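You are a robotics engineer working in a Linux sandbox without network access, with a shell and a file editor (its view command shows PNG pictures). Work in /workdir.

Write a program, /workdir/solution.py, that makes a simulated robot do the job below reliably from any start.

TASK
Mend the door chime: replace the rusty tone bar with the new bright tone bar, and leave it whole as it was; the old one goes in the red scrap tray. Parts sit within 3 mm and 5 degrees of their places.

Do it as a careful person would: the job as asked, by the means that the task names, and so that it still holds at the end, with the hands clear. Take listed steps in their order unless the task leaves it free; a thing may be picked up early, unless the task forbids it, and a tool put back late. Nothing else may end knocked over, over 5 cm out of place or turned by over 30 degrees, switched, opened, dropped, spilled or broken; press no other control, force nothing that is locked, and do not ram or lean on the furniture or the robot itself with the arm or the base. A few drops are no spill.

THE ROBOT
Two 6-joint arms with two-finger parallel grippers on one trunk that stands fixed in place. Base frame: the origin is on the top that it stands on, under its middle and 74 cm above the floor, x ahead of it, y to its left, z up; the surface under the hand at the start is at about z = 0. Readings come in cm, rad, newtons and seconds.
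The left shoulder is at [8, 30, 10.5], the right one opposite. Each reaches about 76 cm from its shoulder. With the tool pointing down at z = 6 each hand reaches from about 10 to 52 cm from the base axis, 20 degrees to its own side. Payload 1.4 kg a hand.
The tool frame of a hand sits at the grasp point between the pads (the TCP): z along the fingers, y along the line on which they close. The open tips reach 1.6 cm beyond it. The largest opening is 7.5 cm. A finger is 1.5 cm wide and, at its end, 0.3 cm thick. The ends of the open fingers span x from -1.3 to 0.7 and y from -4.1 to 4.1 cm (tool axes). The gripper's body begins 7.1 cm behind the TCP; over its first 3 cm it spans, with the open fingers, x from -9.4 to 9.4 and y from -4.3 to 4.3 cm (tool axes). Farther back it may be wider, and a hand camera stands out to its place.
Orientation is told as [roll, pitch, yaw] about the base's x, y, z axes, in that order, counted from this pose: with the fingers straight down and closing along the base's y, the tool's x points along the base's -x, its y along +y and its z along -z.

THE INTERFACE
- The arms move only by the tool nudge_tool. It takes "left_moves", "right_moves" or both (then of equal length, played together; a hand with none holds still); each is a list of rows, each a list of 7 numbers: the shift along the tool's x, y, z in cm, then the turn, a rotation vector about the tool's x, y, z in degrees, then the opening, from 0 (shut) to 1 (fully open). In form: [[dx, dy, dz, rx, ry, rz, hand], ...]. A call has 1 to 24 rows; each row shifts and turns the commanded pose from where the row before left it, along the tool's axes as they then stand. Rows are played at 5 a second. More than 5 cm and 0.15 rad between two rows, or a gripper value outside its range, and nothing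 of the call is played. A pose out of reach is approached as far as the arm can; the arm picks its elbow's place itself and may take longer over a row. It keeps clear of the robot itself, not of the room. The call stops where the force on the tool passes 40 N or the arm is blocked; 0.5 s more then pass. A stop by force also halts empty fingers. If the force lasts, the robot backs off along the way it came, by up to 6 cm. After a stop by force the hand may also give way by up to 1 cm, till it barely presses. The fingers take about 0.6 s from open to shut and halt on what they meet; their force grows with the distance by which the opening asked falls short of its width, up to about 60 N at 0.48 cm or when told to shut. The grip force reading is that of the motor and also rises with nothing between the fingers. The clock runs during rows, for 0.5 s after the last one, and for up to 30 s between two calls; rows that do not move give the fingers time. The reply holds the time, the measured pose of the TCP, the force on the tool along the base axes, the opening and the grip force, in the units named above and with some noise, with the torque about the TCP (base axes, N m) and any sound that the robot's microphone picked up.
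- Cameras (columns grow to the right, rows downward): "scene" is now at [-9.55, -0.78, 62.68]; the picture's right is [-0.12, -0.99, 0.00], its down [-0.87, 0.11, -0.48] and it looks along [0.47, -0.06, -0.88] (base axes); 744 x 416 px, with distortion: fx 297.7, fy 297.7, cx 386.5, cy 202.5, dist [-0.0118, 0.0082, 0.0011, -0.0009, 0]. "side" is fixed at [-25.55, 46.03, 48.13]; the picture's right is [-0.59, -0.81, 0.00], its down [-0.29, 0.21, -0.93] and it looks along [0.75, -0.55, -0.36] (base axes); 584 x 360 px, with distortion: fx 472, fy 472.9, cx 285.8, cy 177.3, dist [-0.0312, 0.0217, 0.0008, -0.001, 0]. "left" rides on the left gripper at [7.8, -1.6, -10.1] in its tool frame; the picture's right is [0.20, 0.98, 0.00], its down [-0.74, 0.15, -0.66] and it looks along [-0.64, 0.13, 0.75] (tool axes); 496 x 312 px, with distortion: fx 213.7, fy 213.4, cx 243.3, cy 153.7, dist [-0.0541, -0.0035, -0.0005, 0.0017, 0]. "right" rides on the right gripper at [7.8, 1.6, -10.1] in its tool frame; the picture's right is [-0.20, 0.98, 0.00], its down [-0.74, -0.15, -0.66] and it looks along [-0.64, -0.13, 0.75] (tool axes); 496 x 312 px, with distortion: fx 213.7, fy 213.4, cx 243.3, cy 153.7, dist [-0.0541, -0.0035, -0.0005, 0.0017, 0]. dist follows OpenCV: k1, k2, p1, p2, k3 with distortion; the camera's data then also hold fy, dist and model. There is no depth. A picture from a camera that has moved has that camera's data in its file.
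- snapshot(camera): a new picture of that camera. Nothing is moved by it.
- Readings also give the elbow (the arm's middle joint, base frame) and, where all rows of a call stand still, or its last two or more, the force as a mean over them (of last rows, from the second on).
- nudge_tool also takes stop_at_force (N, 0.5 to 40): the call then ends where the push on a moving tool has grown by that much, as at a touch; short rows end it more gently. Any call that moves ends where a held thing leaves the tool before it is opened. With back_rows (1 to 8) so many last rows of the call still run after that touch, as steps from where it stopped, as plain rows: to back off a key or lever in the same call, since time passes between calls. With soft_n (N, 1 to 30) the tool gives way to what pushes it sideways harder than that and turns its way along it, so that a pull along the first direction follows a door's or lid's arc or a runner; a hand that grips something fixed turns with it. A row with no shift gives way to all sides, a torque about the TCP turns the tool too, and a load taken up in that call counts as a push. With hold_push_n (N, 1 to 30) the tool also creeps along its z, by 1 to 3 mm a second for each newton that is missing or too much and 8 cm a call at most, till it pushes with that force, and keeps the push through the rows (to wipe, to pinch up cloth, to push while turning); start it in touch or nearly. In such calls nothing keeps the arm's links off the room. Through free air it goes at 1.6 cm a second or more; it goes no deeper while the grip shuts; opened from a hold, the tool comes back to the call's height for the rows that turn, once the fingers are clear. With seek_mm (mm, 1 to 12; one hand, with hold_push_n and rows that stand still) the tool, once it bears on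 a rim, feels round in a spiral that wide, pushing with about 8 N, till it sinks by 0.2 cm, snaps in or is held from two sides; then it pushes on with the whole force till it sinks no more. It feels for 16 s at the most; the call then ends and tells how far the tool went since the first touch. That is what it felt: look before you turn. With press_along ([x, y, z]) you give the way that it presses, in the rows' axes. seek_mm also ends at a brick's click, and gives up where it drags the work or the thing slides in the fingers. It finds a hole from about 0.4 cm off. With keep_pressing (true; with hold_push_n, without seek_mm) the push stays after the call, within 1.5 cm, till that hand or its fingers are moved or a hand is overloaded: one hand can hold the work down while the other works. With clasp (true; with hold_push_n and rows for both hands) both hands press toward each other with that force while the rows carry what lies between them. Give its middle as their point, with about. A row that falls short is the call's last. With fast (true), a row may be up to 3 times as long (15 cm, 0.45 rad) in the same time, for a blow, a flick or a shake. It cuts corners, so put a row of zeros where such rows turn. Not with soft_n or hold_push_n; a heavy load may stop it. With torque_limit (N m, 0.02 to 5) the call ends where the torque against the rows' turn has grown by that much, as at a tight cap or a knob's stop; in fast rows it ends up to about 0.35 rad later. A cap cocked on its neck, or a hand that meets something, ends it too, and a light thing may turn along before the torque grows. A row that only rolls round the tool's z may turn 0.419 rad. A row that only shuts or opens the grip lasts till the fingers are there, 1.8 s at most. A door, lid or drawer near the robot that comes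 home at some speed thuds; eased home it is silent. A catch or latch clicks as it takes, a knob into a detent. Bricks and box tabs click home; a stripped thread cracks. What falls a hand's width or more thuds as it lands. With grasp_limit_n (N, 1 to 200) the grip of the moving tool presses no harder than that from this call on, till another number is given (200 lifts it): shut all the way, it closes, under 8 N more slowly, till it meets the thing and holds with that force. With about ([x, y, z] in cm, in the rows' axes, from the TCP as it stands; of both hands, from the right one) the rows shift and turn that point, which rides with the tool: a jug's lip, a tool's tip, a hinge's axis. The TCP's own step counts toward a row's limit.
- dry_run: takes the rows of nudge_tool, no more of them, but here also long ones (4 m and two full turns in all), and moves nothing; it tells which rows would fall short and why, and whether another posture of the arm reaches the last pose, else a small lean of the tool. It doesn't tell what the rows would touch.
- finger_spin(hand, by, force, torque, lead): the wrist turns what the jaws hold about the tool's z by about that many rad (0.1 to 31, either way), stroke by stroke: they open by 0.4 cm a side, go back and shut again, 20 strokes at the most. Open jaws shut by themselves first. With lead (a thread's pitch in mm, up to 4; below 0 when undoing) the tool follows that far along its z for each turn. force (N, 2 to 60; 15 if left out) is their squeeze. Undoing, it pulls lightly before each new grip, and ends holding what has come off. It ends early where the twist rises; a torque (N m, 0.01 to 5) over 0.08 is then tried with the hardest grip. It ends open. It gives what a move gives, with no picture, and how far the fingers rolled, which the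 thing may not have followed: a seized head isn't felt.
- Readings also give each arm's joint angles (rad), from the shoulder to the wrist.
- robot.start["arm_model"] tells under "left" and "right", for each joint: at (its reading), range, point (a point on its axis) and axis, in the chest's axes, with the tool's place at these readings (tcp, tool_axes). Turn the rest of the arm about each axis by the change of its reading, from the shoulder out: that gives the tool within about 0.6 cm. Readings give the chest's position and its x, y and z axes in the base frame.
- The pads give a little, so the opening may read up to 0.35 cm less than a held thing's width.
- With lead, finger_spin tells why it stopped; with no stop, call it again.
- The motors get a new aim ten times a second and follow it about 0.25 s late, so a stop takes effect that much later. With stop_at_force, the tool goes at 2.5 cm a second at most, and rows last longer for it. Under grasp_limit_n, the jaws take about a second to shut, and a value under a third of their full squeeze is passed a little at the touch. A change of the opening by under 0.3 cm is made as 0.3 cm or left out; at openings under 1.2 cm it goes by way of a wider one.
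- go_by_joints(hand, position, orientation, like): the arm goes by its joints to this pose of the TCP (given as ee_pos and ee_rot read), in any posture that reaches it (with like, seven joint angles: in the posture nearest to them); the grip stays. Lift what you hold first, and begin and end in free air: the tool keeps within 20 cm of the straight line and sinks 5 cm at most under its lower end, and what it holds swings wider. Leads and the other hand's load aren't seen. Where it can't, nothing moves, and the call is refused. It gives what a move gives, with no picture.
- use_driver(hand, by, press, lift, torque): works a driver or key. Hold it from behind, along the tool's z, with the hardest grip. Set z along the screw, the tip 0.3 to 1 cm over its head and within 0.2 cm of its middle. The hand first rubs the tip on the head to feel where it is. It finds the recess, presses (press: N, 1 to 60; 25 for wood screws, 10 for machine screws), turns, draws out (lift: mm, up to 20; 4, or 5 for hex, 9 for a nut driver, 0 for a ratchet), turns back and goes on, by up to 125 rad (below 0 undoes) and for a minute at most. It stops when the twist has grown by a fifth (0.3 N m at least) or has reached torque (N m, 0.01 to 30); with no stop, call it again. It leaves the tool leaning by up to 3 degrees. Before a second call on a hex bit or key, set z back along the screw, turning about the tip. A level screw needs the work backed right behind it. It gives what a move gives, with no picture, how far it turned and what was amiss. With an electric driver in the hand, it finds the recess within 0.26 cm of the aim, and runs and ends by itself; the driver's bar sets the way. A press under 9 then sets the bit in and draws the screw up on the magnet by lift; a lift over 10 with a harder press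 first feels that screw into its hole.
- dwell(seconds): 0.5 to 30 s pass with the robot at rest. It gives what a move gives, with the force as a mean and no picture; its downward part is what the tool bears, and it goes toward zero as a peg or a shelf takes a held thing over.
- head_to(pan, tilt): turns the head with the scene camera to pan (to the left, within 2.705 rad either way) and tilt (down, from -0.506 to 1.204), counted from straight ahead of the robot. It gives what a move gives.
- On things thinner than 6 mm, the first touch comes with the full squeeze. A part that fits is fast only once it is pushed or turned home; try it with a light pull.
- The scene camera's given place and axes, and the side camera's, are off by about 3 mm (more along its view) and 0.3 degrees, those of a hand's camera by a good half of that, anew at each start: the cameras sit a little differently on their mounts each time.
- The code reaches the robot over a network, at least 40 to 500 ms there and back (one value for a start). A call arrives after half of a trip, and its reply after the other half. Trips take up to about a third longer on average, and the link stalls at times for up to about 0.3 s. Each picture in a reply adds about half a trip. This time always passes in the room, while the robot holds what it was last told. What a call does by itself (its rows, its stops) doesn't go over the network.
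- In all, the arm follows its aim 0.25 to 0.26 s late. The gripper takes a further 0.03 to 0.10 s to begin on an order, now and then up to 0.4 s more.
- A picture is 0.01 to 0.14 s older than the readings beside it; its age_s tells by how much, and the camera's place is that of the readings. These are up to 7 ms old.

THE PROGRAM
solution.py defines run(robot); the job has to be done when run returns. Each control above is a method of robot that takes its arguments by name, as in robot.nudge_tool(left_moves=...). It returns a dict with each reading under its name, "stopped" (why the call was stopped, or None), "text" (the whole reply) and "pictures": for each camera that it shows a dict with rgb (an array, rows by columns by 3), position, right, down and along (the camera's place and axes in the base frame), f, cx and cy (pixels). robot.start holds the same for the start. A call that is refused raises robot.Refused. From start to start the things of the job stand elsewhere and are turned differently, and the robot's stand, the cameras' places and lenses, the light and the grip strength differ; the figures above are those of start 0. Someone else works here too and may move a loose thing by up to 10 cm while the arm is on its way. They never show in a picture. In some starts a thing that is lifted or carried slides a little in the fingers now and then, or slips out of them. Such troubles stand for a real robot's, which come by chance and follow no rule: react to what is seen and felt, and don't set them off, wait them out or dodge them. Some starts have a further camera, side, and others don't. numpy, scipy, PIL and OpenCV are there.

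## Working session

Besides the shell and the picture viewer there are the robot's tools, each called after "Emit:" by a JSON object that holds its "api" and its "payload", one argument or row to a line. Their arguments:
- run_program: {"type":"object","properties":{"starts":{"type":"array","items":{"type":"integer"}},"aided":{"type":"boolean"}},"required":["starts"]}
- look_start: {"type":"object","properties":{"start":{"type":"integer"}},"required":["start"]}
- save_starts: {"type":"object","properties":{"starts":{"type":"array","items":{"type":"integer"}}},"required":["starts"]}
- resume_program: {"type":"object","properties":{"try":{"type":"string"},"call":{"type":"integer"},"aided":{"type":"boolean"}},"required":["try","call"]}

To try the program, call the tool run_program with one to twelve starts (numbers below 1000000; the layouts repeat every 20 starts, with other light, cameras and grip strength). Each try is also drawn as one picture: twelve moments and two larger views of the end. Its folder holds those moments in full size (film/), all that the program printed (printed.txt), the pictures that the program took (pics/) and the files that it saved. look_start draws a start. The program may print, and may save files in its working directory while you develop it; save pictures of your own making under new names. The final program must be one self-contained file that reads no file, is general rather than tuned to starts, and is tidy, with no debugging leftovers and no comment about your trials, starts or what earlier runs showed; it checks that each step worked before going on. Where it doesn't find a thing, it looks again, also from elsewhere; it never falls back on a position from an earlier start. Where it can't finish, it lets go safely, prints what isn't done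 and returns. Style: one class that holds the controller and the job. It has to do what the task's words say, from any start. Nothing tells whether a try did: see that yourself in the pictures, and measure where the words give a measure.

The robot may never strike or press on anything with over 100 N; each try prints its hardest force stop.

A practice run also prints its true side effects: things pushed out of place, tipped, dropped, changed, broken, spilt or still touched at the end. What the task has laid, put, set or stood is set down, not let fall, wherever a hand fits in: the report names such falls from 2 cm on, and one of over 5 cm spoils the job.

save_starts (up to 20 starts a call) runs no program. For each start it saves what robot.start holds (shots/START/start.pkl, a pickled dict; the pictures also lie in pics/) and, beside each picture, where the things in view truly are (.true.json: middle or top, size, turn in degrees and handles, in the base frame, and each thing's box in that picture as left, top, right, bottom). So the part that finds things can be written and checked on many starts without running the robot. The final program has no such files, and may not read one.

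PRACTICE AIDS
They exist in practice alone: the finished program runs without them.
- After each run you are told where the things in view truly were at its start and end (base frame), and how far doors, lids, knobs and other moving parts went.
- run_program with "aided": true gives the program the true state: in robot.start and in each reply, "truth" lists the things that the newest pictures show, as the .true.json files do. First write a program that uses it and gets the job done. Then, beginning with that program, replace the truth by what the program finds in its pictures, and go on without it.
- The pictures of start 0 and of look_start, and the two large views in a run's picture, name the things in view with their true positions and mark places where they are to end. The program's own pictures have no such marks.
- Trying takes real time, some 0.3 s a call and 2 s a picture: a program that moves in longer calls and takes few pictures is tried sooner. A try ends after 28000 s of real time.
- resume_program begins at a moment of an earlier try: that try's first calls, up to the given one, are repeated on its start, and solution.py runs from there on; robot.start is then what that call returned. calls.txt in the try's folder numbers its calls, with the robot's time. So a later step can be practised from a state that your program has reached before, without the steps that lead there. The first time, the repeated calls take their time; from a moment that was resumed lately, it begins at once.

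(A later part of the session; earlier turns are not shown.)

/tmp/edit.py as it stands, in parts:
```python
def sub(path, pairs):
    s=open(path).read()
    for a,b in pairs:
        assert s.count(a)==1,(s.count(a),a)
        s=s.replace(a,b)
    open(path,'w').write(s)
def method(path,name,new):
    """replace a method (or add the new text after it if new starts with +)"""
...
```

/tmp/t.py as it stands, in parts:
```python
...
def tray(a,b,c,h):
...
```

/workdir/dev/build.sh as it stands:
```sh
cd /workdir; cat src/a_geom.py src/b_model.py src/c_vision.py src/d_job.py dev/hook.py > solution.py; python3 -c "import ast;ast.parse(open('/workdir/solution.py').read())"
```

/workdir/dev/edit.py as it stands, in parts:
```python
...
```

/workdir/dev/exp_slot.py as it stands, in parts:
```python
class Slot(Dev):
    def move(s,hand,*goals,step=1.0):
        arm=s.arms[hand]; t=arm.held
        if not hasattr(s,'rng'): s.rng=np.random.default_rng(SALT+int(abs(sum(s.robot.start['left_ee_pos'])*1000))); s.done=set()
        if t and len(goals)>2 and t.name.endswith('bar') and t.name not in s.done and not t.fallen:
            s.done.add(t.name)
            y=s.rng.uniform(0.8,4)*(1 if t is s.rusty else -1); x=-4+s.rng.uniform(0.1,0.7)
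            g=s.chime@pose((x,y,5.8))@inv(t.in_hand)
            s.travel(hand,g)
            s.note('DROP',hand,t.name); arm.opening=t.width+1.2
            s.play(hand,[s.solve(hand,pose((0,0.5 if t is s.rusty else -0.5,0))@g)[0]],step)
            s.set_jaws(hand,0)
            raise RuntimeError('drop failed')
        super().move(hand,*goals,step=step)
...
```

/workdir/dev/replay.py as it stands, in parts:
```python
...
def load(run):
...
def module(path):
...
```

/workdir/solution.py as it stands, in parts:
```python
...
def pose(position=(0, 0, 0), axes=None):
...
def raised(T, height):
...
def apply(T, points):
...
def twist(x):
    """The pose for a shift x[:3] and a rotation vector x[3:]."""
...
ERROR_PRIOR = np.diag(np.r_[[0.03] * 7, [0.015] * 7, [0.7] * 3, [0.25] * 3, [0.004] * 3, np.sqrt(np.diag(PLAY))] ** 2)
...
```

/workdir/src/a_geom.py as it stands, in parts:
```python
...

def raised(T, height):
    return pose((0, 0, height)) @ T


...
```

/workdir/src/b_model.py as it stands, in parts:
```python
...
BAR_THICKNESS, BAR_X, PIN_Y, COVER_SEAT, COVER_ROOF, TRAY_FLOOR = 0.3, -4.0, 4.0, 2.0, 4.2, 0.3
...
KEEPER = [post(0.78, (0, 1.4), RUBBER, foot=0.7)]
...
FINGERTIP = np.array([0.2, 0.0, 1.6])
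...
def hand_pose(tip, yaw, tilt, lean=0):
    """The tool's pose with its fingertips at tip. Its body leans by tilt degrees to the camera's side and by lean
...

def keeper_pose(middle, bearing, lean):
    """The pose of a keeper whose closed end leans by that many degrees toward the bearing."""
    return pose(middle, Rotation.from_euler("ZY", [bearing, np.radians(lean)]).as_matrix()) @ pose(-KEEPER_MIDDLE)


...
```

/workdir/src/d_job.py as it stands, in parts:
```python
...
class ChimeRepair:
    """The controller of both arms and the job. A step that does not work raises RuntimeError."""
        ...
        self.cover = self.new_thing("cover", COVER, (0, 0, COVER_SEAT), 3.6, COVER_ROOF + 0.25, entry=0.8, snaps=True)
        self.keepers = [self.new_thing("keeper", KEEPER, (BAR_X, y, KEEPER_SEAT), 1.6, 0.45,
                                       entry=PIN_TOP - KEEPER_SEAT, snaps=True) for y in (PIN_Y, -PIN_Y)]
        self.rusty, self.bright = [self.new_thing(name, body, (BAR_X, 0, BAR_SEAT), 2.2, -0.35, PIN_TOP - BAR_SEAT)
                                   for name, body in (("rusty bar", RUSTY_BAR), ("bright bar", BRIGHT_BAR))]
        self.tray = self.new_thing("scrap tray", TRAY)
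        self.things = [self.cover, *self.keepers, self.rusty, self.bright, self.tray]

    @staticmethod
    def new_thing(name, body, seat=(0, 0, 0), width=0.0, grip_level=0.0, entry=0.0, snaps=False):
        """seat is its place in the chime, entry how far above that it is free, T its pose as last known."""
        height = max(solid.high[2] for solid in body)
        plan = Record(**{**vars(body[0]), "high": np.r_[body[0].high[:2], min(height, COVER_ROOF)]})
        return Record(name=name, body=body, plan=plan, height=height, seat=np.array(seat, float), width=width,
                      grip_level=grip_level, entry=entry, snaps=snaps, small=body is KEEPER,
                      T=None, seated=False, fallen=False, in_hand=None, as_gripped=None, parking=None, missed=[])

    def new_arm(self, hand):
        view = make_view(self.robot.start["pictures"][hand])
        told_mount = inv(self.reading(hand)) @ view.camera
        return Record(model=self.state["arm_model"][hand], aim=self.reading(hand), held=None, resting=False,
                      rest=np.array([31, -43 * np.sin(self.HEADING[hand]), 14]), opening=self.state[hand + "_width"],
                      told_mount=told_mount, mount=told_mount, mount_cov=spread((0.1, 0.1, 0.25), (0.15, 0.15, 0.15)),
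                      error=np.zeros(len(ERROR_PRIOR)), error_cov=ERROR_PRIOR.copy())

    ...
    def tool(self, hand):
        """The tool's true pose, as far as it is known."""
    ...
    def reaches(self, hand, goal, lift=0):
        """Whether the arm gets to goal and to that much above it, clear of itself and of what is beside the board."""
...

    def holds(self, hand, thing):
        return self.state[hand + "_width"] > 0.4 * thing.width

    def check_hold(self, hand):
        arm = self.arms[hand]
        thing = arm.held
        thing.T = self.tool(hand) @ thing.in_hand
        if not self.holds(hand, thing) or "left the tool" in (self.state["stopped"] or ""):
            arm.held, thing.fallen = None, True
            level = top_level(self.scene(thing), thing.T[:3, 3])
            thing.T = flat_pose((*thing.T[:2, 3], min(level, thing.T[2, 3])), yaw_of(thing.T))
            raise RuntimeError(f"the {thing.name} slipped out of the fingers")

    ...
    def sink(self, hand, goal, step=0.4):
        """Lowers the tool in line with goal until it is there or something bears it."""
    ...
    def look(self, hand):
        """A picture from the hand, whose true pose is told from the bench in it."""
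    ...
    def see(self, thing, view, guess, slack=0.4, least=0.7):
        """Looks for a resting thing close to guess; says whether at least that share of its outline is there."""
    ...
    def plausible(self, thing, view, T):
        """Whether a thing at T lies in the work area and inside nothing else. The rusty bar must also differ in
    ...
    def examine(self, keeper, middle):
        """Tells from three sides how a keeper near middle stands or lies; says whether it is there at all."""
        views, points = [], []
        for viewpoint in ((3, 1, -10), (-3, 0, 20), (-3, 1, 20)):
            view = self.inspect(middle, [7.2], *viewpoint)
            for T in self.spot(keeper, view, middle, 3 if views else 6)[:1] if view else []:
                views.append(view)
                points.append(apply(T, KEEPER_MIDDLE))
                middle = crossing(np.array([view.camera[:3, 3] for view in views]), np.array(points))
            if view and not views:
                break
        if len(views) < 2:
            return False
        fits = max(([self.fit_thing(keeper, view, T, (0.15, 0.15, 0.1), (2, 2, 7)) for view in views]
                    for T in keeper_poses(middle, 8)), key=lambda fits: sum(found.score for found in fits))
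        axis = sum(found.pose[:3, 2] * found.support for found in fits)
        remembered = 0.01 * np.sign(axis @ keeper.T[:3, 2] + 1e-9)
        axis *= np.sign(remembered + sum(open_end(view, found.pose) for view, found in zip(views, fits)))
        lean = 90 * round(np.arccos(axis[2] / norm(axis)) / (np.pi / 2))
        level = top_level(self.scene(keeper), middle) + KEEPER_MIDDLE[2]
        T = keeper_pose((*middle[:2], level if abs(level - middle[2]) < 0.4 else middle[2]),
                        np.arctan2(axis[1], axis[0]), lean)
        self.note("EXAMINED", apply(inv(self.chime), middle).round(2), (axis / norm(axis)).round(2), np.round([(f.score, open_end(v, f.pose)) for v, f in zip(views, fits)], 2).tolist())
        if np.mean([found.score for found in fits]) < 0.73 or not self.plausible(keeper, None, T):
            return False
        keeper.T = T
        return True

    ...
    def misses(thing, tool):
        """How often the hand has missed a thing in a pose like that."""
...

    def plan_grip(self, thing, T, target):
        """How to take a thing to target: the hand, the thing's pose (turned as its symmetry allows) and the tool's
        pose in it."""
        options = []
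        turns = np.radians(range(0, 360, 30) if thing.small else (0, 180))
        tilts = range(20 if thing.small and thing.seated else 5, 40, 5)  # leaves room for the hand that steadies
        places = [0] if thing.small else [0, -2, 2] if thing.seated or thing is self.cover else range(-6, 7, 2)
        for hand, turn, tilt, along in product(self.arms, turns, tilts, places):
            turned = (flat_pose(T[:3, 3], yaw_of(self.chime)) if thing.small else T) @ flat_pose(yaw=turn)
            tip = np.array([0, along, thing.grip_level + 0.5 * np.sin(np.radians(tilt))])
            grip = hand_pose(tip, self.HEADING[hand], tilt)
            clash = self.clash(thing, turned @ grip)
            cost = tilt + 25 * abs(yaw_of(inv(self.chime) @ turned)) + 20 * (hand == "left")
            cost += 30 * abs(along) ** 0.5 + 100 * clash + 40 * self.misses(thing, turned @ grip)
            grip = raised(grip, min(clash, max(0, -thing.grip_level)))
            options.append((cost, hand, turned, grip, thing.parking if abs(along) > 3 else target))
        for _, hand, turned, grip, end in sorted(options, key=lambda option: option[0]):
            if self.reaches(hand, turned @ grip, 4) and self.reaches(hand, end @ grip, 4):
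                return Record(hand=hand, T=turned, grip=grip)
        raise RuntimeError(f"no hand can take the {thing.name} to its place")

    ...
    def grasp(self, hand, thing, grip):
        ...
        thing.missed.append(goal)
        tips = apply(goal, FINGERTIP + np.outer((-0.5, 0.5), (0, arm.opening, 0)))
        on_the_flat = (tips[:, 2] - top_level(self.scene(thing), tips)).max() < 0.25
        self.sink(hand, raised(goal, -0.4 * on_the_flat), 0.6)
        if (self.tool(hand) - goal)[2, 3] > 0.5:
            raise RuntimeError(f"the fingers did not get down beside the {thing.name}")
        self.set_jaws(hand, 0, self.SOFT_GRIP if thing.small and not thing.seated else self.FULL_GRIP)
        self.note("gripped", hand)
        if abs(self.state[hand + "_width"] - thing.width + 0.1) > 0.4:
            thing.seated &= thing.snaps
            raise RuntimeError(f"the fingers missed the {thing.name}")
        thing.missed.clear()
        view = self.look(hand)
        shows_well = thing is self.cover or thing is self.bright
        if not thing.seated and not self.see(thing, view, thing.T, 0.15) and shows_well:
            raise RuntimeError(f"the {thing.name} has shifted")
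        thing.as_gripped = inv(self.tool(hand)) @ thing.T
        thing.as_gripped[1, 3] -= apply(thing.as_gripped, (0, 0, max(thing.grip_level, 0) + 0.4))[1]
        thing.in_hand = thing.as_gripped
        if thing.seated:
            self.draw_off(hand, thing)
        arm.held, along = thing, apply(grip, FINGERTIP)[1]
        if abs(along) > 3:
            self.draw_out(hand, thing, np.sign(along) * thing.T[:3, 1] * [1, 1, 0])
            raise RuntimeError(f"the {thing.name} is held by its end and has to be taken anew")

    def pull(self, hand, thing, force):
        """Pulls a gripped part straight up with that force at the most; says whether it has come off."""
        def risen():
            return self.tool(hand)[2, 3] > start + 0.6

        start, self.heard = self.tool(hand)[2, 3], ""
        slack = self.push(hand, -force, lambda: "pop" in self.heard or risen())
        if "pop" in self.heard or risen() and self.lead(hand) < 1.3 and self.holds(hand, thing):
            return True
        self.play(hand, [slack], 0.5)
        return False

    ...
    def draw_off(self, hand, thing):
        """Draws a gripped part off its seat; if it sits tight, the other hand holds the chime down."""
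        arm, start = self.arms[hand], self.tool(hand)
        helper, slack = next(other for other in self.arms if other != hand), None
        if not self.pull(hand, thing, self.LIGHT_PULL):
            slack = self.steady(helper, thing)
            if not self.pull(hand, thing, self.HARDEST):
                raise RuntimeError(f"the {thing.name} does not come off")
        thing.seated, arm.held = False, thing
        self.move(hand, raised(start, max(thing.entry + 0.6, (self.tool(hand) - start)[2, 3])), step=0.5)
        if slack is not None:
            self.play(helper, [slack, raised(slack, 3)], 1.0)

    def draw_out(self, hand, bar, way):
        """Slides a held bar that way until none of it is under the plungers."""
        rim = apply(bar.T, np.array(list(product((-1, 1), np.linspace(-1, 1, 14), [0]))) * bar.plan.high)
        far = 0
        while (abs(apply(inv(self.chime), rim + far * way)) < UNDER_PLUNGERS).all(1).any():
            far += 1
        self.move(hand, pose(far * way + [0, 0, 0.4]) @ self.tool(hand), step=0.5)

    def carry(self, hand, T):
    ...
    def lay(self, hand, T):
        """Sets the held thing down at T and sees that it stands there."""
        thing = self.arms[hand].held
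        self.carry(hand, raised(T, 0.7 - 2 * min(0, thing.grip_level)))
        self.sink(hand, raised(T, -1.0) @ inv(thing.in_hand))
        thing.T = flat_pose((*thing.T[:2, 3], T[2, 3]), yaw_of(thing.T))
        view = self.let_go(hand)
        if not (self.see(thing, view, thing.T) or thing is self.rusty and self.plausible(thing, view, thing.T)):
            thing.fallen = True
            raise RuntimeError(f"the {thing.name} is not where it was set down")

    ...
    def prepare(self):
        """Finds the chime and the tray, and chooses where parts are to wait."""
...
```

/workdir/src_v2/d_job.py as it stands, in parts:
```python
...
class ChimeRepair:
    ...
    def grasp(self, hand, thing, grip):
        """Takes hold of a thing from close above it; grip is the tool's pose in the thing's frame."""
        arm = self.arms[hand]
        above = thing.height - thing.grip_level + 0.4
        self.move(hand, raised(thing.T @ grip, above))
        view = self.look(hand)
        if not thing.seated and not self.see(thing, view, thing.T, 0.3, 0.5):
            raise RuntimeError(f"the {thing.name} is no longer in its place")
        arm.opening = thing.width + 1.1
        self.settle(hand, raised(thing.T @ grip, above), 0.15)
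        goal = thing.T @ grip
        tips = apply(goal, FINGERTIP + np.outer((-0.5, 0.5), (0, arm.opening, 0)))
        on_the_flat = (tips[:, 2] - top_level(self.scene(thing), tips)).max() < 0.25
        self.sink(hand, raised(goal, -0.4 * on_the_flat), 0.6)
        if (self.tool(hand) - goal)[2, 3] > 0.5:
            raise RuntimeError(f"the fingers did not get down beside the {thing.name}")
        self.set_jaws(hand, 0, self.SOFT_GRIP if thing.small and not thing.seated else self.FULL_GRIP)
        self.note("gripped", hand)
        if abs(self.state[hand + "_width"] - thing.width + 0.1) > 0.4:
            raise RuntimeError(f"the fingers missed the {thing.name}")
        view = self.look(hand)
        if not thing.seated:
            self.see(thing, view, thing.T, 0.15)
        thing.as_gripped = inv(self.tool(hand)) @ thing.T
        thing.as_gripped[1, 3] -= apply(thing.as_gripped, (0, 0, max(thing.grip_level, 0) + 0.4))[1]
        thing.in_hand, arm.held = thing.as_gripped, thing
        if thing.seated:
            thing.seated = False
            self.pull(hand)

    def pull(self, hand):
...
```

```bash
cd /workdir && python3 - <<'E'
import sys; sys.path.insert(0,'dev')
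from edit import sub
sub('src/b_model.py',[
("""def keeper_pose(middle, bearing, lean):""",'''def unrolled(plan, T):
    """The pose of a flat thing at T if it rolled about its length to lie level with its lower edge."""
    roll = np.arctan2(T[2, 0], T[2, 2])
    return raised(T @ twist([0, 0, 0, 0, roll, 0]), -plan.high[0] * abs(np.sin(roll)))


def keeper_pose(middle, bearing, lean):''')])
sub('src/d_job.py',[
("snaps=snaps, small=body is KEEPER,","snaps=snaps, small=body is KEEPER, thin=height < 1,"),
("""            if view and not views:
                break
""","""            if view and not views and viewpoint != viewpoints[0]:
                break
"""),
("""        views, points = [], []
        for viewpoint in ((3, 1, -10), (-3, 0, 20), (-3, 1, 20)):
""","""        views, points, viewpoints = [], [], ((3, 1, -10), (-3, 1, 20), (-3, 0, 20))
        for viewpoint in viewpoints:
"""),
("""        axis = sum(found.pose[:3, 2] * found.support for found in fits)
""","""        if np.mean([found.score for found in fits]) < 0.66:
            return False
        axis = sum(found.pose[:3, 2] * found.support for found in fits)
"""),
("""        if np.mean([found.score for found in fits]) < 0.73 or not self.plausible(keeper, None, T):
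""","""        if middle[2] > level + 0.8 or not self.plausible(keeper, None, T):
"""),
("""    def plan_grip(self, thing, T, target):""",'''    @staticmethod
    def makeshift(thing, grip):
        """Whether that grip has a bar by an end or askew, so that it has to be set down and taken anew."""
        return thing.thin and (abs(apply(grip, FINGERTIP)[1]) > 3.5 or abs(grip[2, 1]) > 0.15)

    def plan_grip(self, thing, T, target):'''),
("""        places = [0] if thing.small else [0, -2, 2] if thing.seated or thing is self.cover else range(-6, 7, 2)
""","""        places = [0] if thing.small else range(-6, 7) if thing.thin and not thing.seated else [0, -2, 2]
"""),
("""            grip = hand_pose(tip, self.HEADING[hand], tilt)
            clash =""","""            grip = hand_pose(tip, self.HEADING[hand], tilt)
            if thing.thin:
                grip = inv(turned) @ unrolled(thing.plan, turned) @ grip
            clash ="""),
("""            grip = raised(grip, min(clash, max(0, -thing.grip_level)))
            options.append((cost, hand, turned, grip, thing.parking if abs(along) > 3 else target))
""","""            grip = inv(turned) @ raised(turned @ grip, min(clash, max(0, -thing.grip_level)))
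            options.append((cost, hand, turned, grip, thing.parking if self.makeshift(thing, grip) else target))
"""),
("""        arm.held, along = thing, apply(grip, FINGERTIP)[1]
        if abs(along) > 3:
            self.draw_out(hand, thing, np.sign(along) * thing.T[:3, 1] * [1, 1, 0])
            raise RuntimeError(f"the {thing.name} is held by its end and has to be taken anew")
""","""        arm.held = thing
        if self.makeshift(thing, grip):
            self.draw_out(hand, thing)
            raise RuntimeError(f"the {thing.name} is badly held and has to be taken anew")
"""),
('''    def draw_out(self, hand, bar, way):
        """Slides a held bar that way until none of it is under the plungers."""
''','''    def draw_out(self, hand, bar):
        """Slides a held bar along its length until none of it is under the plungers."""
        way = bar.T[:3, 1] * [1, 1, 0]
        way *= np.copysign(1, way @ (self.tool(hand) - self.chime)[:3, 3])
'''),
("pose(far * way + [0, 0, 0.4])","pose(far * way + [0, 0, 0.3])"),
])
E
sh dev/build.sh; cat > dev/t10.py <<'E'
import sys,pickle,time; sys.path.insert(0,'/workdir/dev')
from replay import *
S=module('/workdir/solution.py')
class R:
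    class Refused(Exception): pass
eul=lambda T: np.round(S.Rotation.from_matrix(T[:3,:3]@S.FINGERS_DOWN).as_euler('ZXY',degrees=True)*[1,1,-1])
for n in (0,2,8,12):
    r=R(); r.start=pickle.load(open(f'shots/{n}/start.pkl','rb')); j=S.ChimeRepair(r); j.prepare()
    for t in (j.cover,*j.keepers): t.T=t.parking; t.seated=False
    j.rusty.seated=False; j.rusty.T=j.tray.T@S.pose((0,0,.3))
    print(n,np.round(j.chime[:2,3],1))
    for y in (-4,-2.5,-1,0,1.5,3,4.5):
      for b in (j.bright,):
        b.T=j.chime@S.pose((-2.2,y,3.1))@S.twist([0,0,0,0,-np.radians(28),0]); t0=time.time()
        if y>0: j.rusty.T,b.T,b=b.T,b.parking,j.rusty
        try:
            p=j.plan_grip(b,b.T,j.chime@S.pose(b.seat)); T=p.T@p.grip
            print('  y',y,p.hand,S.apply(S.inv(j.chime)@T,S.FINGERTIP).round(2),eul(T),'clash %.2f'%j.clash(b,T),'%.1fs'%(time.time()-t0))
        except RuntimeError as e: print('  y',y,e)
        j.rusty.T=j.tray.T@S.pose((0,0,.3))
E
python3 dev/t10.py
```

```text
0 [ 39.6 -13. ]
  y -4 right [-2.2  -6.    2.54] [-90.   0.   5.] clash 0.00 1.5s
  y -2.5 right [-2.2  -5.5   2.54] [-90.   0.   5.] clash 0.00 1.2s
  y -1 right [-2.2  -6.    2.54] [-90.   0.   5.] clash 0.00 0.9s
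  y 0 right [-2.2  -6.    2.54] [-90.   0.   5.] clash 0.00 0.9s
  y 1.5 right [-2.2   6.5   2.75] [90.  0. 30.] clash 0.00 0.5s
  y 3 right [-2.2   6.    2.71] [90.  0. 25.] clash 0.00 0.5s
  y 4.5 right [-2.2   6.5   2.75] [90.  0. 30.] clash 0.00 0.6s
2 [ 34.3 -17.9]
  y -4 right [-2.2  -6.    2.54] [-90.   0.   5.] clash 0.00 1.5s
  y -2.5 right [-2.2  -5.5   2.54] [-90.   0.   5.] clash 0.00 1.1s
  y -1 right [-2.2  -6.    2.54] [-90.   0.   5.] clash 0.00 0.8s
  y 0 right [-2.2  -6.    2.54] [-90.   0.   5.] clash 0.00 0.8s
  y 1.5 right [-2.2   6.5   2.75] [90.  0. 30.] clash 0.00 0.5s
  y 3 right [-2.2   6.    2.67] [90.  0. 20.] clash 0.00 0.5s
  y 4.5 right [-2.2  10.5   2.44] [90.  0. 25.] clash 0.00 0.6s
8 [39.9 -3.1]
  y -4 right [-2.2  -9.    2.54] [-90.   0.   5.] clash 0.00 1.7s
  y -2.5 right [-2.2  -8.5   2.54] [-90.   0.   5.] clash 0.00 1.3s
  y -1 no hand can take the bright bar to its place
  y 0 no hand can take the bright bar to its place
  y 1.5 left [-2.2   6.5   2.54] [-90.   0.   5.] clash 0.00 0.5s
  y 3 right [-2.2   6.    2.71] [90.  0. 25.] clash 0.00 0.5s
  y 4.5 left [-2.2   6.5   2.54] [-90.   0.   5.] clash 0.00 0.5s
12 [38.9 -8. ]
  y -4 right [-2.2  -6.    2.54] [-90.   0.   5.] clash 0.00 1.4s
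  y -2.5 right [-2.2  -5.5   2.54] [-90.   0.   5.] clash 0.00 1.1s
  y -1 right [-2.2  -6.    2.54] [-90.   0.   5.] clash 0.00 0.9s
  y 0 right [-2.2  -6.    2.54] [-90.   0.   5.] clash 0.00 0.9s
  y 1.5 left [-2.2   6.5   2.54] [-90.  -0.   5.] clash 0.00 0.5s
  y 3 right [-2.2   6.    2.71] [90.  0. 25.] clash 0.00 0.5s
  y 4.5 left [-2.2   6.5   2.54] [-90.  -0.   5.] clash 0.00 0.6s
```

```bash
cd /workdir && python3 - <<'E'
import sys; sys.path.insert(0,'dev')
from edit import sub
sub('src/d_job.py',[
("""            grip = hand_pose(tip, self.HEADING[hand], tilt)
            if thing.thin:
                grip = inv(turned) @ unrolled(thing.plan, turned) @ grip
            clash = self.clash(thing, turned @ grip)
""","""            upright = hand_pose(tip, self.HEADING[hand], tilt)
            tool = (unrolled(thing.plan, turned) if thing.thin else turned) @ upright
            clash = self.clash(thing, tool)
"""),
("""40 * self.misses(thing, turned @ grip)
            grip = inv(turned) @ raised(turned @ grip, min(clash, max(0, -thing.grip_level)))
            options.append((cost, hand, turned, grip, thing.parking if self.makeshift(thing, grip) else target))
        for _, hand, turned, grip, end in sorted(options, key=lambda option: option[0]):
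            if self.reaches(hand, turned @ grip, 4) and self.reaches(hand, end @ grip, 4):
""","""40 * self.misses(thing, tool)
            grip = inv(turned) @ raised(tool, min(clash, max(0, -thing.grip_level)))
            end = (thing.parking if self.makeshift(thing, grip) else target) @ upright
            options.append((cost, hand, turned, grip, end))
        for _, hand, turned, grip, end in sorted(options, key=lambda option: option[0]):
            if self.reaches(hand, turned @ grip, 4) and self.reaches(hand, end, 4):
"""),
("""        self.carry(hand, raised(T, 0.7 - 2 * min(0, thing.grip_level)))
        self.sink(hand, raised(T, -1.0) @ inv(thing.in_hand))
""","""        as_held = T @ inv(unrolled(thing.plan, thing.T)) @ thing.T if thing.thin else T
        self.carry(hand, raised(as_held, 0.7 - 2 * min(0, thing.grip_level)))
        self.sink(hand, raised(as_held, -1.0) @ inv(thing.in_hand))
"""),
])
E
sh dev/build.sh; python3 dev/t10.py | sed -n 17,24p; python3 dev/t3.py | tail -4; cat dev/exp_slot.py >> solution.py; sed -i 's/x=-4+s.rng.uniform(0.1,0.7)/x=-4+s.rng.uniform(0.45,0.8)/' solution.py dev/exp_slot.py
```

```text
8 [39.9 -3.1]
  y -4 right [-2.2  -6.    2.63] [90.  0.  5.] clash 0.87 1.5s
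  y -2.5 right [-2.2  -8.5   2.54] [-90.   0.   5.] clash 0.00 1.2s
  y -1 right [-2.2  -1.    2.63] [90.  0.  5.] clash 2.42 1.1s
  y 0 right [-2.2   6.    2.54] [90.  0.  5.] clash 0.00 0.4s
  y 1.5 left [-2.2   6.5   2.54] [-90.   0.   5.] clash 0.00 0.5s
  y 3 right [-2.2   6.    2.63] [90.  0. 15.] clash 0.00 0.5s
  y 4.5 right [-2.2   5.5   2.59] [90.  0. 10.] clash 0.00 0.4s
16 [0.79 0.15] [1.02 0.25 0.  ] 0.8 r5/0 r20/0 r20/0 r15/0 r5/0 0.9 [34.4, -13.0]
17 [ 0.41 -0.04] [0.6  0.09 0.  ] 0.7 r5/0 r20/0 r20/0 r15/0 r5/0 0.9 [34.4, -13.0]
18 [0.06 0.15] [0.01 0.15 0.  ] 0.8 r5/0 r20/0 r20/0 r15/0 r5/0 0.9 [34.4, -13.0]
19 [ 0.42 -0.32] [ 0.49 -0.31  0.  ] 0.8 r5/0 r20/0 r20/0 r15/0 r5/0 0.9 [34.4, -13.0]
```

Emit:
{"api": "run_program", "payload": {
  "starts": [21,23,28]
}}

```text
start 21: the program ran to its end; ended at 780 s after 380 calls; force stops 0; side effects: none; picture: runs/028_start21/film.png
truly, at the start (base frame, cm): bright tone bar middle [31.9, -38.5, 2.2], turned -90.0 degrees; chime cover middle [34.4, -13.0, 4.8], turned -90.0 degrees; red scrap tray top [32.4, 13.0, 1.5], turned -90.0 degrees; chime test plate middle [34.4, -13.0, 3.1], turned -90.0 degrees; chime repair board middle [38.4, -13.0, 1.0], turned -90.0 degrees; red scrap tray middle [32.4, 13.0, 2.7], turned -90.0 degrees; door chime leaflet middle [62.9, -10.8, 13.3], turned -92.0 degrees; orange crew t-shirt middle [44.1, -61.1, 4.6], its own corners (two of the hem, then the upper outer ends) [[48.4, -51.3, 0.2], [46.5, -54.5, 0.2], [40.1, -51.5, 3.1], [41.5, -51.6, 0.4]], the middle of its top edge [42.0, -67.0, 7.9], 12% lying open
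truly, at the end (base frame, cm): brass tone bar middle [38.4, -13.0, 3.8], turned -90.0 degrees; bright tone bar middle [31.9, -38.5, 2.2], turned -90.0 degrees; rubber keeper middle [38.4, -9.0, 4.7], turned -90.0 degrees; rubber keeper middle [38.4, -17.0, 4.7], turned -90.0 degrees; rubber keeper middle [34.5, -4.9, 3.4], turned -92.0 degrees; rubber keeper middle [28.0, -29.5, 2.0], turned -90.0 degrees; chime cover middle [16.4, -6.2, 2.8], turned -90.0 degrees; rusty tone bar middle [32.2, -12.1, 3.7], turned -90.0 degrees; red scrap tray top [32.4, 13.0, 1.5], turned -90.0 degrees; orange crew t-shirt middle [44.1, -61.1, 4.6], its own corners (two of the hem, then the upper outer ends) [[48.4, -51.3, 0.2], [46.5, -54.5, 0.2], [40.1, -51.5, 3.1], [41.5, -51.6, 0.4]], the middle of its top edge [42.0, -67.0, 7.9], 12% lying open; red scrap tray middle [32.4, 13.0, 2.7], turned -90.0 degrees; chime test plate middle [34.4, -13.0, 3.1], turned -90.0 degrees; chime repair board middle [38.4, -13.0, 1.0], turned -90.0 degrees
The rusty bar slipped out of the fingers.
The fingers missed the rusty bar.
The rusty bar is nowhere to be seen.
The rusty bar is nowhere to be seen.
The rusty bar is nowhere to be seen.
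The rusty bar is nowhere to be seen.
The rusty bar is nowhere to be seen.
The rusty bar is nowhere to be seen.
The rusty bar is nowhere to be seen.
The rusty bar is nowhere to be seen.
The rusty bar is nowhere to be seen.
The rusty bar is nowhere to be seen.
Not done: put the rusty bar in the tray, put the bright bar on, put a keeper on, put a keeper on, put the cover on.

start 23: the program ran to its end; ended at 974 s after 404 calls; force stops 0; side effects: none; picture: runs/028_start23/film.png
truly, at the start (base frame, cm): bright tone bar middle [36.9, -38.5, 2.2], turned -90.0 degrees; chime cover middle [39.4, -13.0, 4.8], turned -90.0 degrees; red scrap tray top [37.4, 13.0, 1.5], turned -90.0 degrees; chime test plate middle [39.4, -13.0, 3.1], turned -90.0 degrees; red scrap tray middle [37.4, 13.0, 2.7], turned -90.0 degrees; chime repair board middle [43.4, -13.0, 1.0], turned -90.0 degrees; door chime leaflet middle [68.6, -12.3, 13.3], turned -90.0 degrees; orange crew t-shirt middle [49.1, -61.1, 4.6], its own corners (two of the hem, then the upper outer ends) [[53.4, -51.3, 0.2], [51.5, -54.5, 0.2], [45.1, -51.5, 3.1], [46.5, -51.6, 0.4]], the middle of its top edge [47.0, -67.0, 7.9], 12% lying open
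truly, at the end (base frame, cm): brass tone bar middle [43.4, -13.0, 3.8], turned -90.0 degrees; bright tone bar middle [36.9, -38.5, 2.2], turned -90.0 degrees; rubber keeper middle [43.4, -9.0, 4.7], turned -90.0 degrees; rubber keeper middle [43.4, -17.0, 4.7], turned -90.0 degrees; rubber keeper middle [39.4, -5.0, 3.4], turned -94.0 degrees; rubber keeper middle [32.8, -29.6, 2.0], turned -90.0 degrees; chime cover middle [21.6, -6.1, 2.8], turned -90.0 degrees; rusty tone bar middle [37.1, -11.5, 3.7], turned -91.0 degrees; red scrap tray top [37.4, 13.0, 1.5], turned -90.0 degrees; orange crew t-shirt middle [49.1, -61.1, 4.6], its own corners (two of the hem, then the upper outer ends) [[53.4, -51.3, 0.2], [51.5, -54.5, 0.2], [45.1, -51.5, 3.1], [46.5, -51.6, 0.4]], the middle of its top edge [47.0, -67.0, 7.9], 12% lying open; red scrap tray middle [37.4, 13.0, 2.7], turned -90.0 degrees; chime test plate middle [39.4, -13.0, 3.1], turned -90.0 degrees; chime repair board middle [43.4, -13.0, 1.0], turned -90.0 degrees
The rusty bar slipped out of the fingers.
The fingers missed the rusty bar.
The rusty bar is nowhere to be seen.
The rusty bar is nowhere to be seen.
The rusty bar is nowhere to be seen.
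The rusty bar is nowhere to be seen.
The rusty bar is nowhere to be seen.
The rusty bar is nowhere to be seen.
The rusty bar is nowhere to be seen.
The rusty bar is nowhere to be seen.
The rusty bar is nowhere to be seen.
The rusty bar is nowhere to be seen.
Not done: put the rusty bar in the tray, put the bright bar on, put a keeper on, put a keeper on, put the cover on.

start 28: the program ran to its end; ended at 927 s after 393 calls; force stops 0; side effects: none; picture: runs/028_start28/film.png
truly, at the start (base frame, cm): bright tone bar middle [36.9, -28.5, 2.2], turned -90.0 degrees; chime cover middle [39.4, -3.0, 4.8], turned -90.0 degrees; red scrap tray top [37.4, 23.0, 1.5], turned -90.0 degrees; red scrap tray middle [37.4, 23.0, 2.7], turned -90.0 degrees; orange crew t-shirt middle [49.1, -51.1, 4.6], its own corners (two of the hem, then the upper outer ends) [[53.4, -41.3, 0.2], [51.5, -44.5, 0.2], [45.1, -41.5, 3.1], [46.5, -41.6, 0.4]], the middle of its top edge [47.0, -57.0, 7.9], 12% lying open; chime test plate middle [39.4, -3.0, 3.1], turned -90.0 degrees; chime repair board middle [43.4, -3.0, 1.0], turned -90.0 degrees; door chime leaflet middle [67.7, -1.0, 13.3], turned -89.0 degrees
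truly, at the end (base frame, cm): brass tone bar middle [43.4, -3.0, 3.8], turned -90.0 degrees; bright tone bar middle [36.9, -28.5, 2.2], turned -90.0 degrees; rubber keeper middle [43.4, 1.0, 4.7], turned -90.0 degrees; rubber keeper middle [43.4, -7.0, 4.7], turned -90.0 degrees; rubber keeper middle [39.5, 5.0, 3.4], turned -90.0 degrees; rubber keeper middle [33.0, -19.6, 2.0], turned -90.0 degrees; chime cover middle [21.6, -6.2, 2.8], turned -90.0 degrees; rusty tone bar middle [37.1, -0.5, 3.7], turned -90.0 degrees; red scrap tray top [37.4, 23.0, 1.5], turned -90.0 degrees; orange crew t-shirt middle [49.1, -51.1, 4.6], its own corners (two of the hem, then the upper outer ends) [[53.4, -41.3, 0.2], [51.5, -44.5, 0.2], [45.1, -41.5, 3.1], [46.5, -41.6, 0.4]], the middle of its top edge [47.0, -57.0, 7.9], 12% lying open; red scrap tray middle [37.4, 23.0, 2.7], turned -90.0 degrees; chime test plate middle [39.4, -3.0, 3.1], turned -90.0 degrees; chime repair board middle [43.4, -3.0, 1.0], turned -90.0 degrees
The rusty bar slipped out of the fingers.
The fingers missed the rusty bar.
The rusty bar is nowhere to be seen.
The rusty bar is nowhere to be seen.
The rusty bar is nowhere to be seen.
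The rusty bar is nowhere to be seen.
The rusty bar is nowhere to be seen.
The rusty bar is nowhere to be seen.
The rusty bar is nowhere to be seen.
The rusty bar is nowhere to be seen.
The rusty bar is nowhere to be seen.
The rusty bar is nowhere to be seen.
Not done: put the rusty bar in the tray, put the bright bar on, put a keeper on, put a keeper on, put the cover on.
```

```bash
cd /workdir; for s in 21 28; do L=runs/028_start$s/log.txt; n=$(grep -n DROP $L | head -1 | cut -d: -f1); tail -n +$n $L | awk '!/ see / || (/ see / && $7>0.85)' | grep -v -E " look " | cut -c1-165 | awk '{k=$1 $3; if (k!=p || $3!="see") print; p=k}' | head -24; echo; done; grep -n " look " runs/028_start21/log.txt | sed -n 24,34p | cut -c1-60
```

```text
118 162.2 DROP r tip [-3.35 0.73 5.62] lead [-0.01 -0.00 -0.15] F [0.1 -0.1 0.0] w 2.08 thing [-3.36 0.82 5.74][-0.6 -0.2 0.6] rusty bar
120 164.2 MISHAP the rusty bar slipped out of the fingers
122 166.7 move r tip [-3.47 1.12 9.18] lead [0.15 0.01 0.21] F [-0.7 -0.4 -1.0] w 1.09 off [-0.05 -0.08 -0.41]
123 168.6 move r tip [-3.40 -1.72 13.82] lead [0.08 -0.06 0.01] F [-0.5 0.2 -0.4] w 7.47 off [0.03 -0.01 -0.18]
124 168.6 see rusty bar sc 0.86 sup 35 at [-2.21 0.62 3.69][-2.8 -30.9 0.6] x [-0.11 0.03 -0.82][-2.8 -0.9 0.0]
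125 174.1 move r tip [-1.97 5.47 6.00] lead [-0.12 0.02 -0.37] F [0.5 0.2 -0.2] w 3.76 off [0.21 -0.12 0.19]
127 176.4 move r tip [-2.18 5.78 3.53] lead [0.04 -0.16 0.02] F [1.0 1.3 0.0] w 3.76 off [0.01 0.17 -0.21]
129 178.2 settled r tip [-2.16 5.45 3.65] lead [0.02 -0.10 0.10] F [-0.1 0.6 -0.1] w 3.27 off [0.06 -0.05 -0.09]
130 179.2 sink r tip [-2.14 5.50 3.22] lead [-0.02 -0.12 -0.06] F [0.5 -0.1 0.9] w 3.27 off [0.07 -0.01 0.94]
131 180.3 sink r tip [-2.19 5.43 2.94] lead [-0.01 -0.04 -0.39] F [0.8 1.0 2.9] w 3.27 off [0.02 -0.08 0.67]
132 181.3 sink r tip [-2.23 5.46 2.94] lead [0.02 -0.02 -0.91] F [0.7 0.2 7.5] w 3.27 off [-0.02 -0.05 0.66]
133 182.4 sink r tip [-2.23 5.47 2.95] lead [0.04 0.01 -1.44] F [-0.7 -0.5 10.5] w 3.29 off [-0.03 -0.04 0.67]
135 184.9 gripped r tip [-2.22 5.49 2.97] lead [0.03 -0.09 -0.55] F [0.0 0.5 2.2] w 0.24 
135 184.9 MISHAP the fingers missed the rusty bar
137 187.6 move r tip [-2.06 5.50 6.39] lead [0.12 -0.00 0.38] F [-1.1 0.3 -1.6] w 1.33 off [-0.01 -0.05 -0.57]
138 190.1 move r tip [-2.26 -5.65 6.12] lead [0.06 0.08 -0.01] F [0.0 0.2 1.2] w 3.84 off [-0.01 -0.14 -0.21]
140 194.0 move r tip [-2.30 -2.66 13.66] lead [0.20 0.02 0.14] F [-0.1 0.0 -0.1] w 7.50 off [-0.07 -0.18 -0.34]
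141 194.0 see rusty bar sc 1.00 sup 11 at [4.14 1.94 3.19][-3.0 0.5 -1.5] x [0.21 -1.20 -0.71][-3.0 0.5 -1.3]
142 199.7 move r tip [-3.73 -30.16 12.13] lead [0.03 -0.14 -0.07] F [0.2 0.1 -1.0] w 7.50 off [-0.09 0.10 -0.26]
143 199.7 see scrap tray sc 0.98 sup 37 at [-1.92 26.02 1.20][0.0 0.0 -0.1] x [0.49 0.01 0.00][0.0 0.0 0.1]
144 207.6 move r tip [1.65 3.17 13.88] lead [0.23 0.22 -0.10] F [-0.8 -0.6 -0.1] w 7.50 off [-0.13 -0.32 -0.11]
145 207.6 see rusty bar sc 0.91 sup 6 at [3.84 7.77 4.03][-19.9 -1.4 -4.7] x [-0.60 -0.08 -0.14][2.0 -2.2 -4.1]
146 212.3 move r tip [-5.98 -8.22 13.94] lead [-0.17 -0.32 -0.08] F [1.7 0.8 1.0] w 7.50 off [0.26 0.24 -0.06]
148 217.3 move r tip [5.70 -20.84 10.85] lead [0.38 -0.30 -0.05] F [-1.8 -1.2 0.1] w 7.50 off [-0.29 0.17 -0.15]

 94 110.1 DROP l tip [-3.49 2.68 4.95] lead [-0.00 -0.04 0.34] F [2.9 -2.3 0.1] w 2.11 thing [-3.49 2.57 5.48][0.5 0.3 -0.0] rusty bar
 96 112.5 MISHAP the rusty bar slipped out of the fingers
 98 114.9 move l tip [-3.41 3.22 9.11] lead [-0.05 -0.03 -0.05] F [-1.3 0.4 -1.4] w 1.09 off [0.02 0.03 0.05]
 99 119.6 move l tip [-7.90 45.62 12.28] lead [0.08 0.08 0.08] F [0.0 -0.6 -0.9] w 1.09 off [-0.10 -0.13 -0.11]
100 124.0 move r tip [-3.34 -0.11 13.68] lead [0.03 0.14 0.18] F [0.6 0.6 0.7] w 7.49 off [0.07 -0.20 -0.32]
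101 124.0 see rusty bar sc 0.89 sup 36 at [-2.26 1.89 4.04][-3.5 -29.8 0.6] x [0.07 0.15 -0.46][-3.5 0.2 -0.4]
102 129.2 move r tip [-2.23 5.83 6.36] lead [-0.01 0.13 -0.25] F [2.2 1.0 0.5] w 3.80 off [-0.01 -0.10 0.16]
103 129.2 see rusty bar sc 0.86 sup 33 at [-2.22 1.98 3.88][-3.1 -29.5 0.8] x [0.04 0.04 -0.11][0.0 -0.0 0.3]
104 131.3 move r tip [-2.12 5.96 4.24] lead [-0.12 0.08 -0.32] F [-0.4 0.1 0.5] w 3.80 off [0.09 -0.00 0.25]
106 132.5 settled r tip [-2.20 5.91 3.88] lead [-0.16 0.10 -0.23] F [0.4 -0.4 0.7] w 3.30 off [0.02 0.02 -0.07]
107 133.5 sink r tip [-2.25 5.96 3.16] lead [-0.15 0.08 -0.11] F [2.3 0.8 0.2] w 3.30 off [-0.03 0.07 0.27]
108 134.3 sink r tip [-2.29 5.90 2.90] lead [-0.11 0.10 -0.08] F [0.1 -0.4 1.0] w 3.30 off [-0.06 0.00 0.02]
109 135.3 gripped r tip [-2.35 6.07 3.77] lead [-0.05 -0.04 -0.90] F [0.1 0.2 -0.4] w 0.26 
109 135.3 MISHAP the fingers missed the rusty bar
111 137.7 move r tip [-2.43 5.89 6.30] lead [0.12 0.07 0.49] F [-1.7 -1.1 -1.4] w 1.35 off [-0.10 -0.04 -0.59]
112 143.1 move r tip [-7.66 -39.94 11.89] lead [0.02 -0.10 0.21] F [-1.3 0.3 -0.2] w 1.35 off [-0.07 0.17 -0.50]
113 147.6 move l tip [-1.98 6.13 6.42] lead [-0.26 -0.26 -0.40] F [-1.1 1.3 0.3] w 3.80 off [0.23 0.24 0.41]
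115 153.9 move l tip [-7.64 45.69 12.38] lead [-0.13 0.00 -0.05] F [0.1 -0.2 -0.7] w 3.80 off [0.15 -0.04 -0.01]
116 158.2 move r tip [-1.27 -0.97 13.80] lead [0.01 0.18 0.05] F [-1.9 -1.4 -0.8] w 7.49 off [0.08 -0.24 -0.20]
117 158.2 see rusty bar sc 1.00 sup 23 at [4.02 0.96 3.65][1.7 8.0 0.9] x [-0.31 -0.43 -1.66][1.7 8.0 0.8]
118 164.9 move r tip [-7.86 -39.97 11.84] lead [0.13 -0.05 0.23] F [-1.2 -0.9 -0.7] w 7.49 off [-0.26 0.14 -0.55]
119 164.9 see scrap tray sc 0.95 sup 36 at [-1.90 26.13 1.20][0.0 0.0 -0.0] x [0.66 0.14 -0.00][0.0 0.0 -0.2]
120 173.9 move r tip [2.75 5.12 14.28] lead [-0.04 0.12 -0.39] F [1.9 1.6 1.6] w 7.49 off [0.10 -0.17 0.27]
122 178.5 move r tip [-5.15 -6.69 13.49] lead [-0.14 0.02 0.38] F [-0.1 0.5 -0.9] w 7.49 off [0.20 0.04 -0.51]

151:126 174.1 look right sc 0.99 sup 126 x [-0.05 0.03 0.02]
154:128 176.4 look right sc 0.99 sup 125 x [0.02 -0.07 -0.00
165:139 190.1 look right sc 0.99 sup 109 x [0.08 -0.01 0.03]
192:141 194.0 look right sc 0.99 sup 154 x [0.05 0.01 0.03][
218:143 199.7 look scene sc 0.99 sup 102 x [0.05 0.12 0.34][
247:145 207.6 look right sc 0.97 sup 131 x [-0.01 -0.00 -0.0
273:147 212.3 look right sc 0.99 sup 123 x [0.07 -0.01 0.03]
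299:149 217.3 look right sc 0.91 sup 50 x [0.04 -0.02 0.08][
313:151 221.3 look right sc 0.85 sup 146 x [0.06 -0.05 -0.02
339:153 226.6 look right sc 0.98 sup 20 x [-0.10 -0.09 -0.08
365:155 233.4 look right sc 0.99 sup 32 x [0.02 0.08 0.00][-
```

```bash
cd /workdir && python3 - <<'E'
import sys; sys.path.insert(0,'dev')
from edit import sub
sub('src/a_geom.py',[
("""def raised(T, height):""",'''def roll_of(T):
    """How far a thing has rolled about its long axis."""
    return np.arctan2(T[2, 0], T[2, 2])


def raised(T, height):''')])
sub('src/b_model.py',[
('''def unrolled(plan, T):
    """The pose of a flat thing at T if it rolled about its length to lie level with its lower edge."""
    roll = np.arctan2(T[2, 0], T[2, 2])
    return raised(T @ twist([0, 0, 0, 0, roll, 0]), -plan.high[0] * abs(np.sin(roll)))
''','''def rolled(plan, T, roll):
    """The pose of a flat thing at T once it has rolled to that angle, its lower edge staying as high."""
    rise = plan.high[0] * (abs(np.sin(roll)) - abs(np.sin(roll_of(T))))
    return raised(T @ twist([0, 0, 0, 0, roll_of(T) - roll, 0]), rise)
''')])
sub('src/d_job.py',[
("(unrolled(thing.plan, turned) if thing.thin else turned)","(rolled(thing.plan, turned, 0) if thing.thin else turned)"),
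("""        as_held = T @ inv(unrolled(thing.plan, thing.T)) @ thing.T if thing.thin else T
""","""        as_held = rolled(thing.plan, T, np.clip(roll_of(thing.T), -1.2, 1.2)) if thing.thin else T
"""),
('''        """Sets the held thing down at T and sees that it stands there."""''',
 '''        """Sets the held thing down at T and sees that it stands there. A bar on edge is leant so that it tips."""'''),
("""    def holds(self, hand, thing):
        return self.state[hand + "_width"] > 0.4 * thing.width
""","""    def holds(self, hand):
        return self.state[hand + "_width"] > 0.4 * self.arms[hand].grip_width
"""),
("if not self.holds(hand, thing) or","if not self.holds(hand) or"),
("and self.holds(hand, thing):","and self.holds(hand):"),
("    def pull(self, hand, thing, force):","    def pull(self, hand, force):"),
("self.pull(hand, thing, self.LIGHT_PULL)","self.pull(hand, self.LIGHT_PULL)"),
("self.pull(hand, thing, self.HARDEST)","self.pull(hand, self.HARDEST)"),
("error_cov=ERROR_PRIOR.copy())","error_cov=ERROR_PRIOR.copy(), grip_width=0.0)"),
("""        if abs(self.state[hand + "_width"] - thing.width + 0.1) > 0.4:
            thing.seated &= thing.snaps
            raise RuntimeError(f"the fingers missed the {thing.name}")
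        thing.missed.clear()
        view = self.look(hand)
        shows_well = thing is self.cover or thing is self.bright
        if not thing.seated and not self.see(thing, view, thing.T, 0.15) and shows_well:
            raise RuntimeError(f"the {thing.name} has shifted")
""","""        arm.grip_width = self.state[hand + "_width"]
        on_edge = thing.thin and not thing.seated and abs(arm.grip_width - BAR_THICKNESS) < 0.15
        if on_edge:
            thing.T = rolled(thing.plan, thing.T, np.copysign(np.pi / 2, roll_of(thing.T)))
        elif abs(arm.grip_width - thing.width + 0.1) > 0.4:
            thing.seated &= thing.snaps
            raise RuntimeError(f"the fingers missed the {thing.name}")
        thing.missed.clear()
        view = self.look(hand)
        shows_well = thing is self.cover or thing is self.bright and not self.makeshift(thing, grip)
        if not (thing.seated or on_edge or self.see(thing, view, thing.T, 0.15)) and shows_well:
            raise RuntimeError(f"the {thing.name} has shifted")
"""),
("""        if self.makeshift(thing, grip):
            self.draw_out""","""        if on_edge or self.makeshift(thing, grip):
            self.draw_out"""),
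])
E
sh dev/build.sh; cat dev/exp_slot.py >> solution.py; echo "Slot.ATTEMPTS=7" >> solution.py; grep -n "unrolled" solution.py
```

```text
(no output)
```

Emit:
{"api": "run_program", "payload": {
  "starts": [21,28]
}}

```text
start 21: the program ran to its end; ended at 266 s after 190 calls; force stops 0; side effects: none; picture: runs/029_start21/film.png
truly, at the start (base frame, cm): bright tone bar middle [31.9, -38.5, 2.2], turned -90.0 degrees; chime cover middle [34.4, -13.0, 4.8], turned -90.0 degrees; red scrap tray top [32.4, 13.0, 1.5], turned -90.0 degrees; chime test plate middle [34.4, -13.0, 3.1], turned -90.0 degrees; chime repair board middle [38.4, -13.0, 1.0], turned -90.0 degrees; red scrap tray middle [32.4, 13.0, 2.7], turned -90.0 degrees; door chime leaflet middle [62.9, -10.8, 13.3], turned -92.0 degrees; orange crew t-shirt middle [44.1, -61.1, 4.6], its own corners (two of the hem, then the upper outer ends) [[48.4, -51.3, 0.2], [46.5, -54.5, 0.2], [40.1, -51.5, 3.1], [41.5, -51.6, 0.4]], the middle of its top edge [42.0, -67.0, 7.9], 12% lying open
truly, at the end (base frame, cm): brass tone bar middle [38.4, -13.0, 3.8], turned -90.0 degrees; bright tone bar middle [31.9, -38.5, 2.2], turned -90.0 degrees; rubber keeper middle [38.4, -9.0, 4.7], turned -90.0 degrees; rubber keeper middle [38.4, -17.0, 4.7], turned -90.0 degrees; rubber keeper middle [34.5, -4.9, 3.4], turned -90.0 degrees; rubber keeper middle [28.0, -29.8, 2.0], turned -90.0 degrees; chime cover middle [16.3, -6.2, 2.8], turned -90.0 degrees; rusty tone bar middle [24.0, -2.9, 0.2], turned -90.0 degrees; red scrap tray top [32.4, 13.0, 1.5], turned -90.0 degrees; orange crew t-shirt middle [44.1, -61.1, 4.6], its own corners (two of the hem, then the upper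 outer ends) [[48.4, -51.3, 0.2], [46.5, -54.5, 0.2], [40.1, -51.5, 3.1], [41.5, -51.6, 0.4]], the middle of its top edge [42.0, -67.0, 7.9], 12% lying open; red scrap tray middle [32.4, 13.0, 2.7], turned -90.0 degrees; chime test plate middle [34.4, -13.0, 3.1], turned -90.0 degrees; chime repair board middle [38.4, -13.0, 1.0], turned -90.0 degrees
The rusty bar slipped out of the fingers.
The rusty bar is badly held and has to be taken anew.
The right hand was stopped.
The right hand met something on its way.
The rusty bar slipped out of the fingers.
The right hand met something on its way.
The right hand met something on its way.
The right hand met something on its way.
The right hand met something on its way.
Not done: put the rusty bar in the tray, put the bright bar on, put a keeper on, put a keeper on, put the cover on.

start 28: the program ran to its end; ended at 343 s after 257 calls; force stops 0; side effects: none; picture: runs/029_start28/film.png
truly, at the start (base frame, cm): bright tone bar middle [36.9, -28.5, 2.2], turned -90.0 degrees; chime cover middle [39.4, -3.0, 4.8], turned -90.0 degrees; red scrap tray top [37.4, 23.0, 1.5], turned -90.0 degrees; red scrap tray middle [37.4, 23.0, 2.7], turned -90.0 degrees; orange crew t-shirt middle [49.1, -51.1, 4.6], its own corners (two of the hem, then the upper outer ends) [[53.4, -41.3, 0.2], [51.5, -44.5, 0.2], [45.1, -41.5, 3.1], [46.5, -41.6, 0.4]], the middle of its top edge [47.0, -57.0, 7.9], 12% lying open; chime test plate middle [39.4, -3.0, 3.1], turned -90.0 degrees; chime repair board middle [43.4, -3.0, 1.0], turned -90.0 degrees; door chime leaflet middle [67.7, -1.0, 13.3], turned -89.0 degrees
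truly, at the end (base frame, cm): brass tone bar middle [43.4, -3.0, 3.8], turned -90.0 degrees; bright tone bar middle [37.2, -6.0, 3.2], turned -90.0 degrees; rubber keeper middle [43.4, 1.0, 4.7], turned -90.0 degrees; rubber keeper middle [43.4, -7.0, 4.7], turned -90.0 degrees; rubber keeper middle [39.5, 5.0, 3.4], turned -91.0 degrees; rubber keeper middle [32.9, -19.4, 2.0], turned -91.0 degrees; chime cover middle [21.2, -7.1, 2.8], turned -92.0 degrees; rusty tone bar middle [37.5, 23.0, 1.8], turned -90.0 degrees; red scrap tray top [37.4, 23.0, 1.5], turned -90.0 degrees; orange crew t-shirt middle [49.1, -51.1, 4.6], its own corners (two of the hem, then the upper outer ends) [[53.4, -41.3, 0.2], [51.5, -44.5, 0.2], [45.1, -41.5, 3.1], [46.5, -41.6, 0.4]], the middle of its top edge [47.0, -57.0, 7.9], 12% lying open; red scrap tray middle [37.4, 23.0, 2.7], turned -90.0 degrees; chime test plate middle [39.4, -3.0, 3.1], turned -90.0 degrees; chime repair board middle [43.4, -3.0, 1.0], turned -90.0 degrees
The rusty bar slipped out of the fingers.
The rusty bar is badly held and has to be taken anew.
The right hand was stopped.
The right hand met something on its way.
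The bright bar slipped out of the fingers.
The right hand met something on its way.
The right hand met something on its way.
The right hand met something on its way.
The right hand met something on its way.
The right hand met something on its way.
The right hand met something on its way.
Not done: put the bright bar on, put a keeper on, put a keeper on, put the cover on.
```

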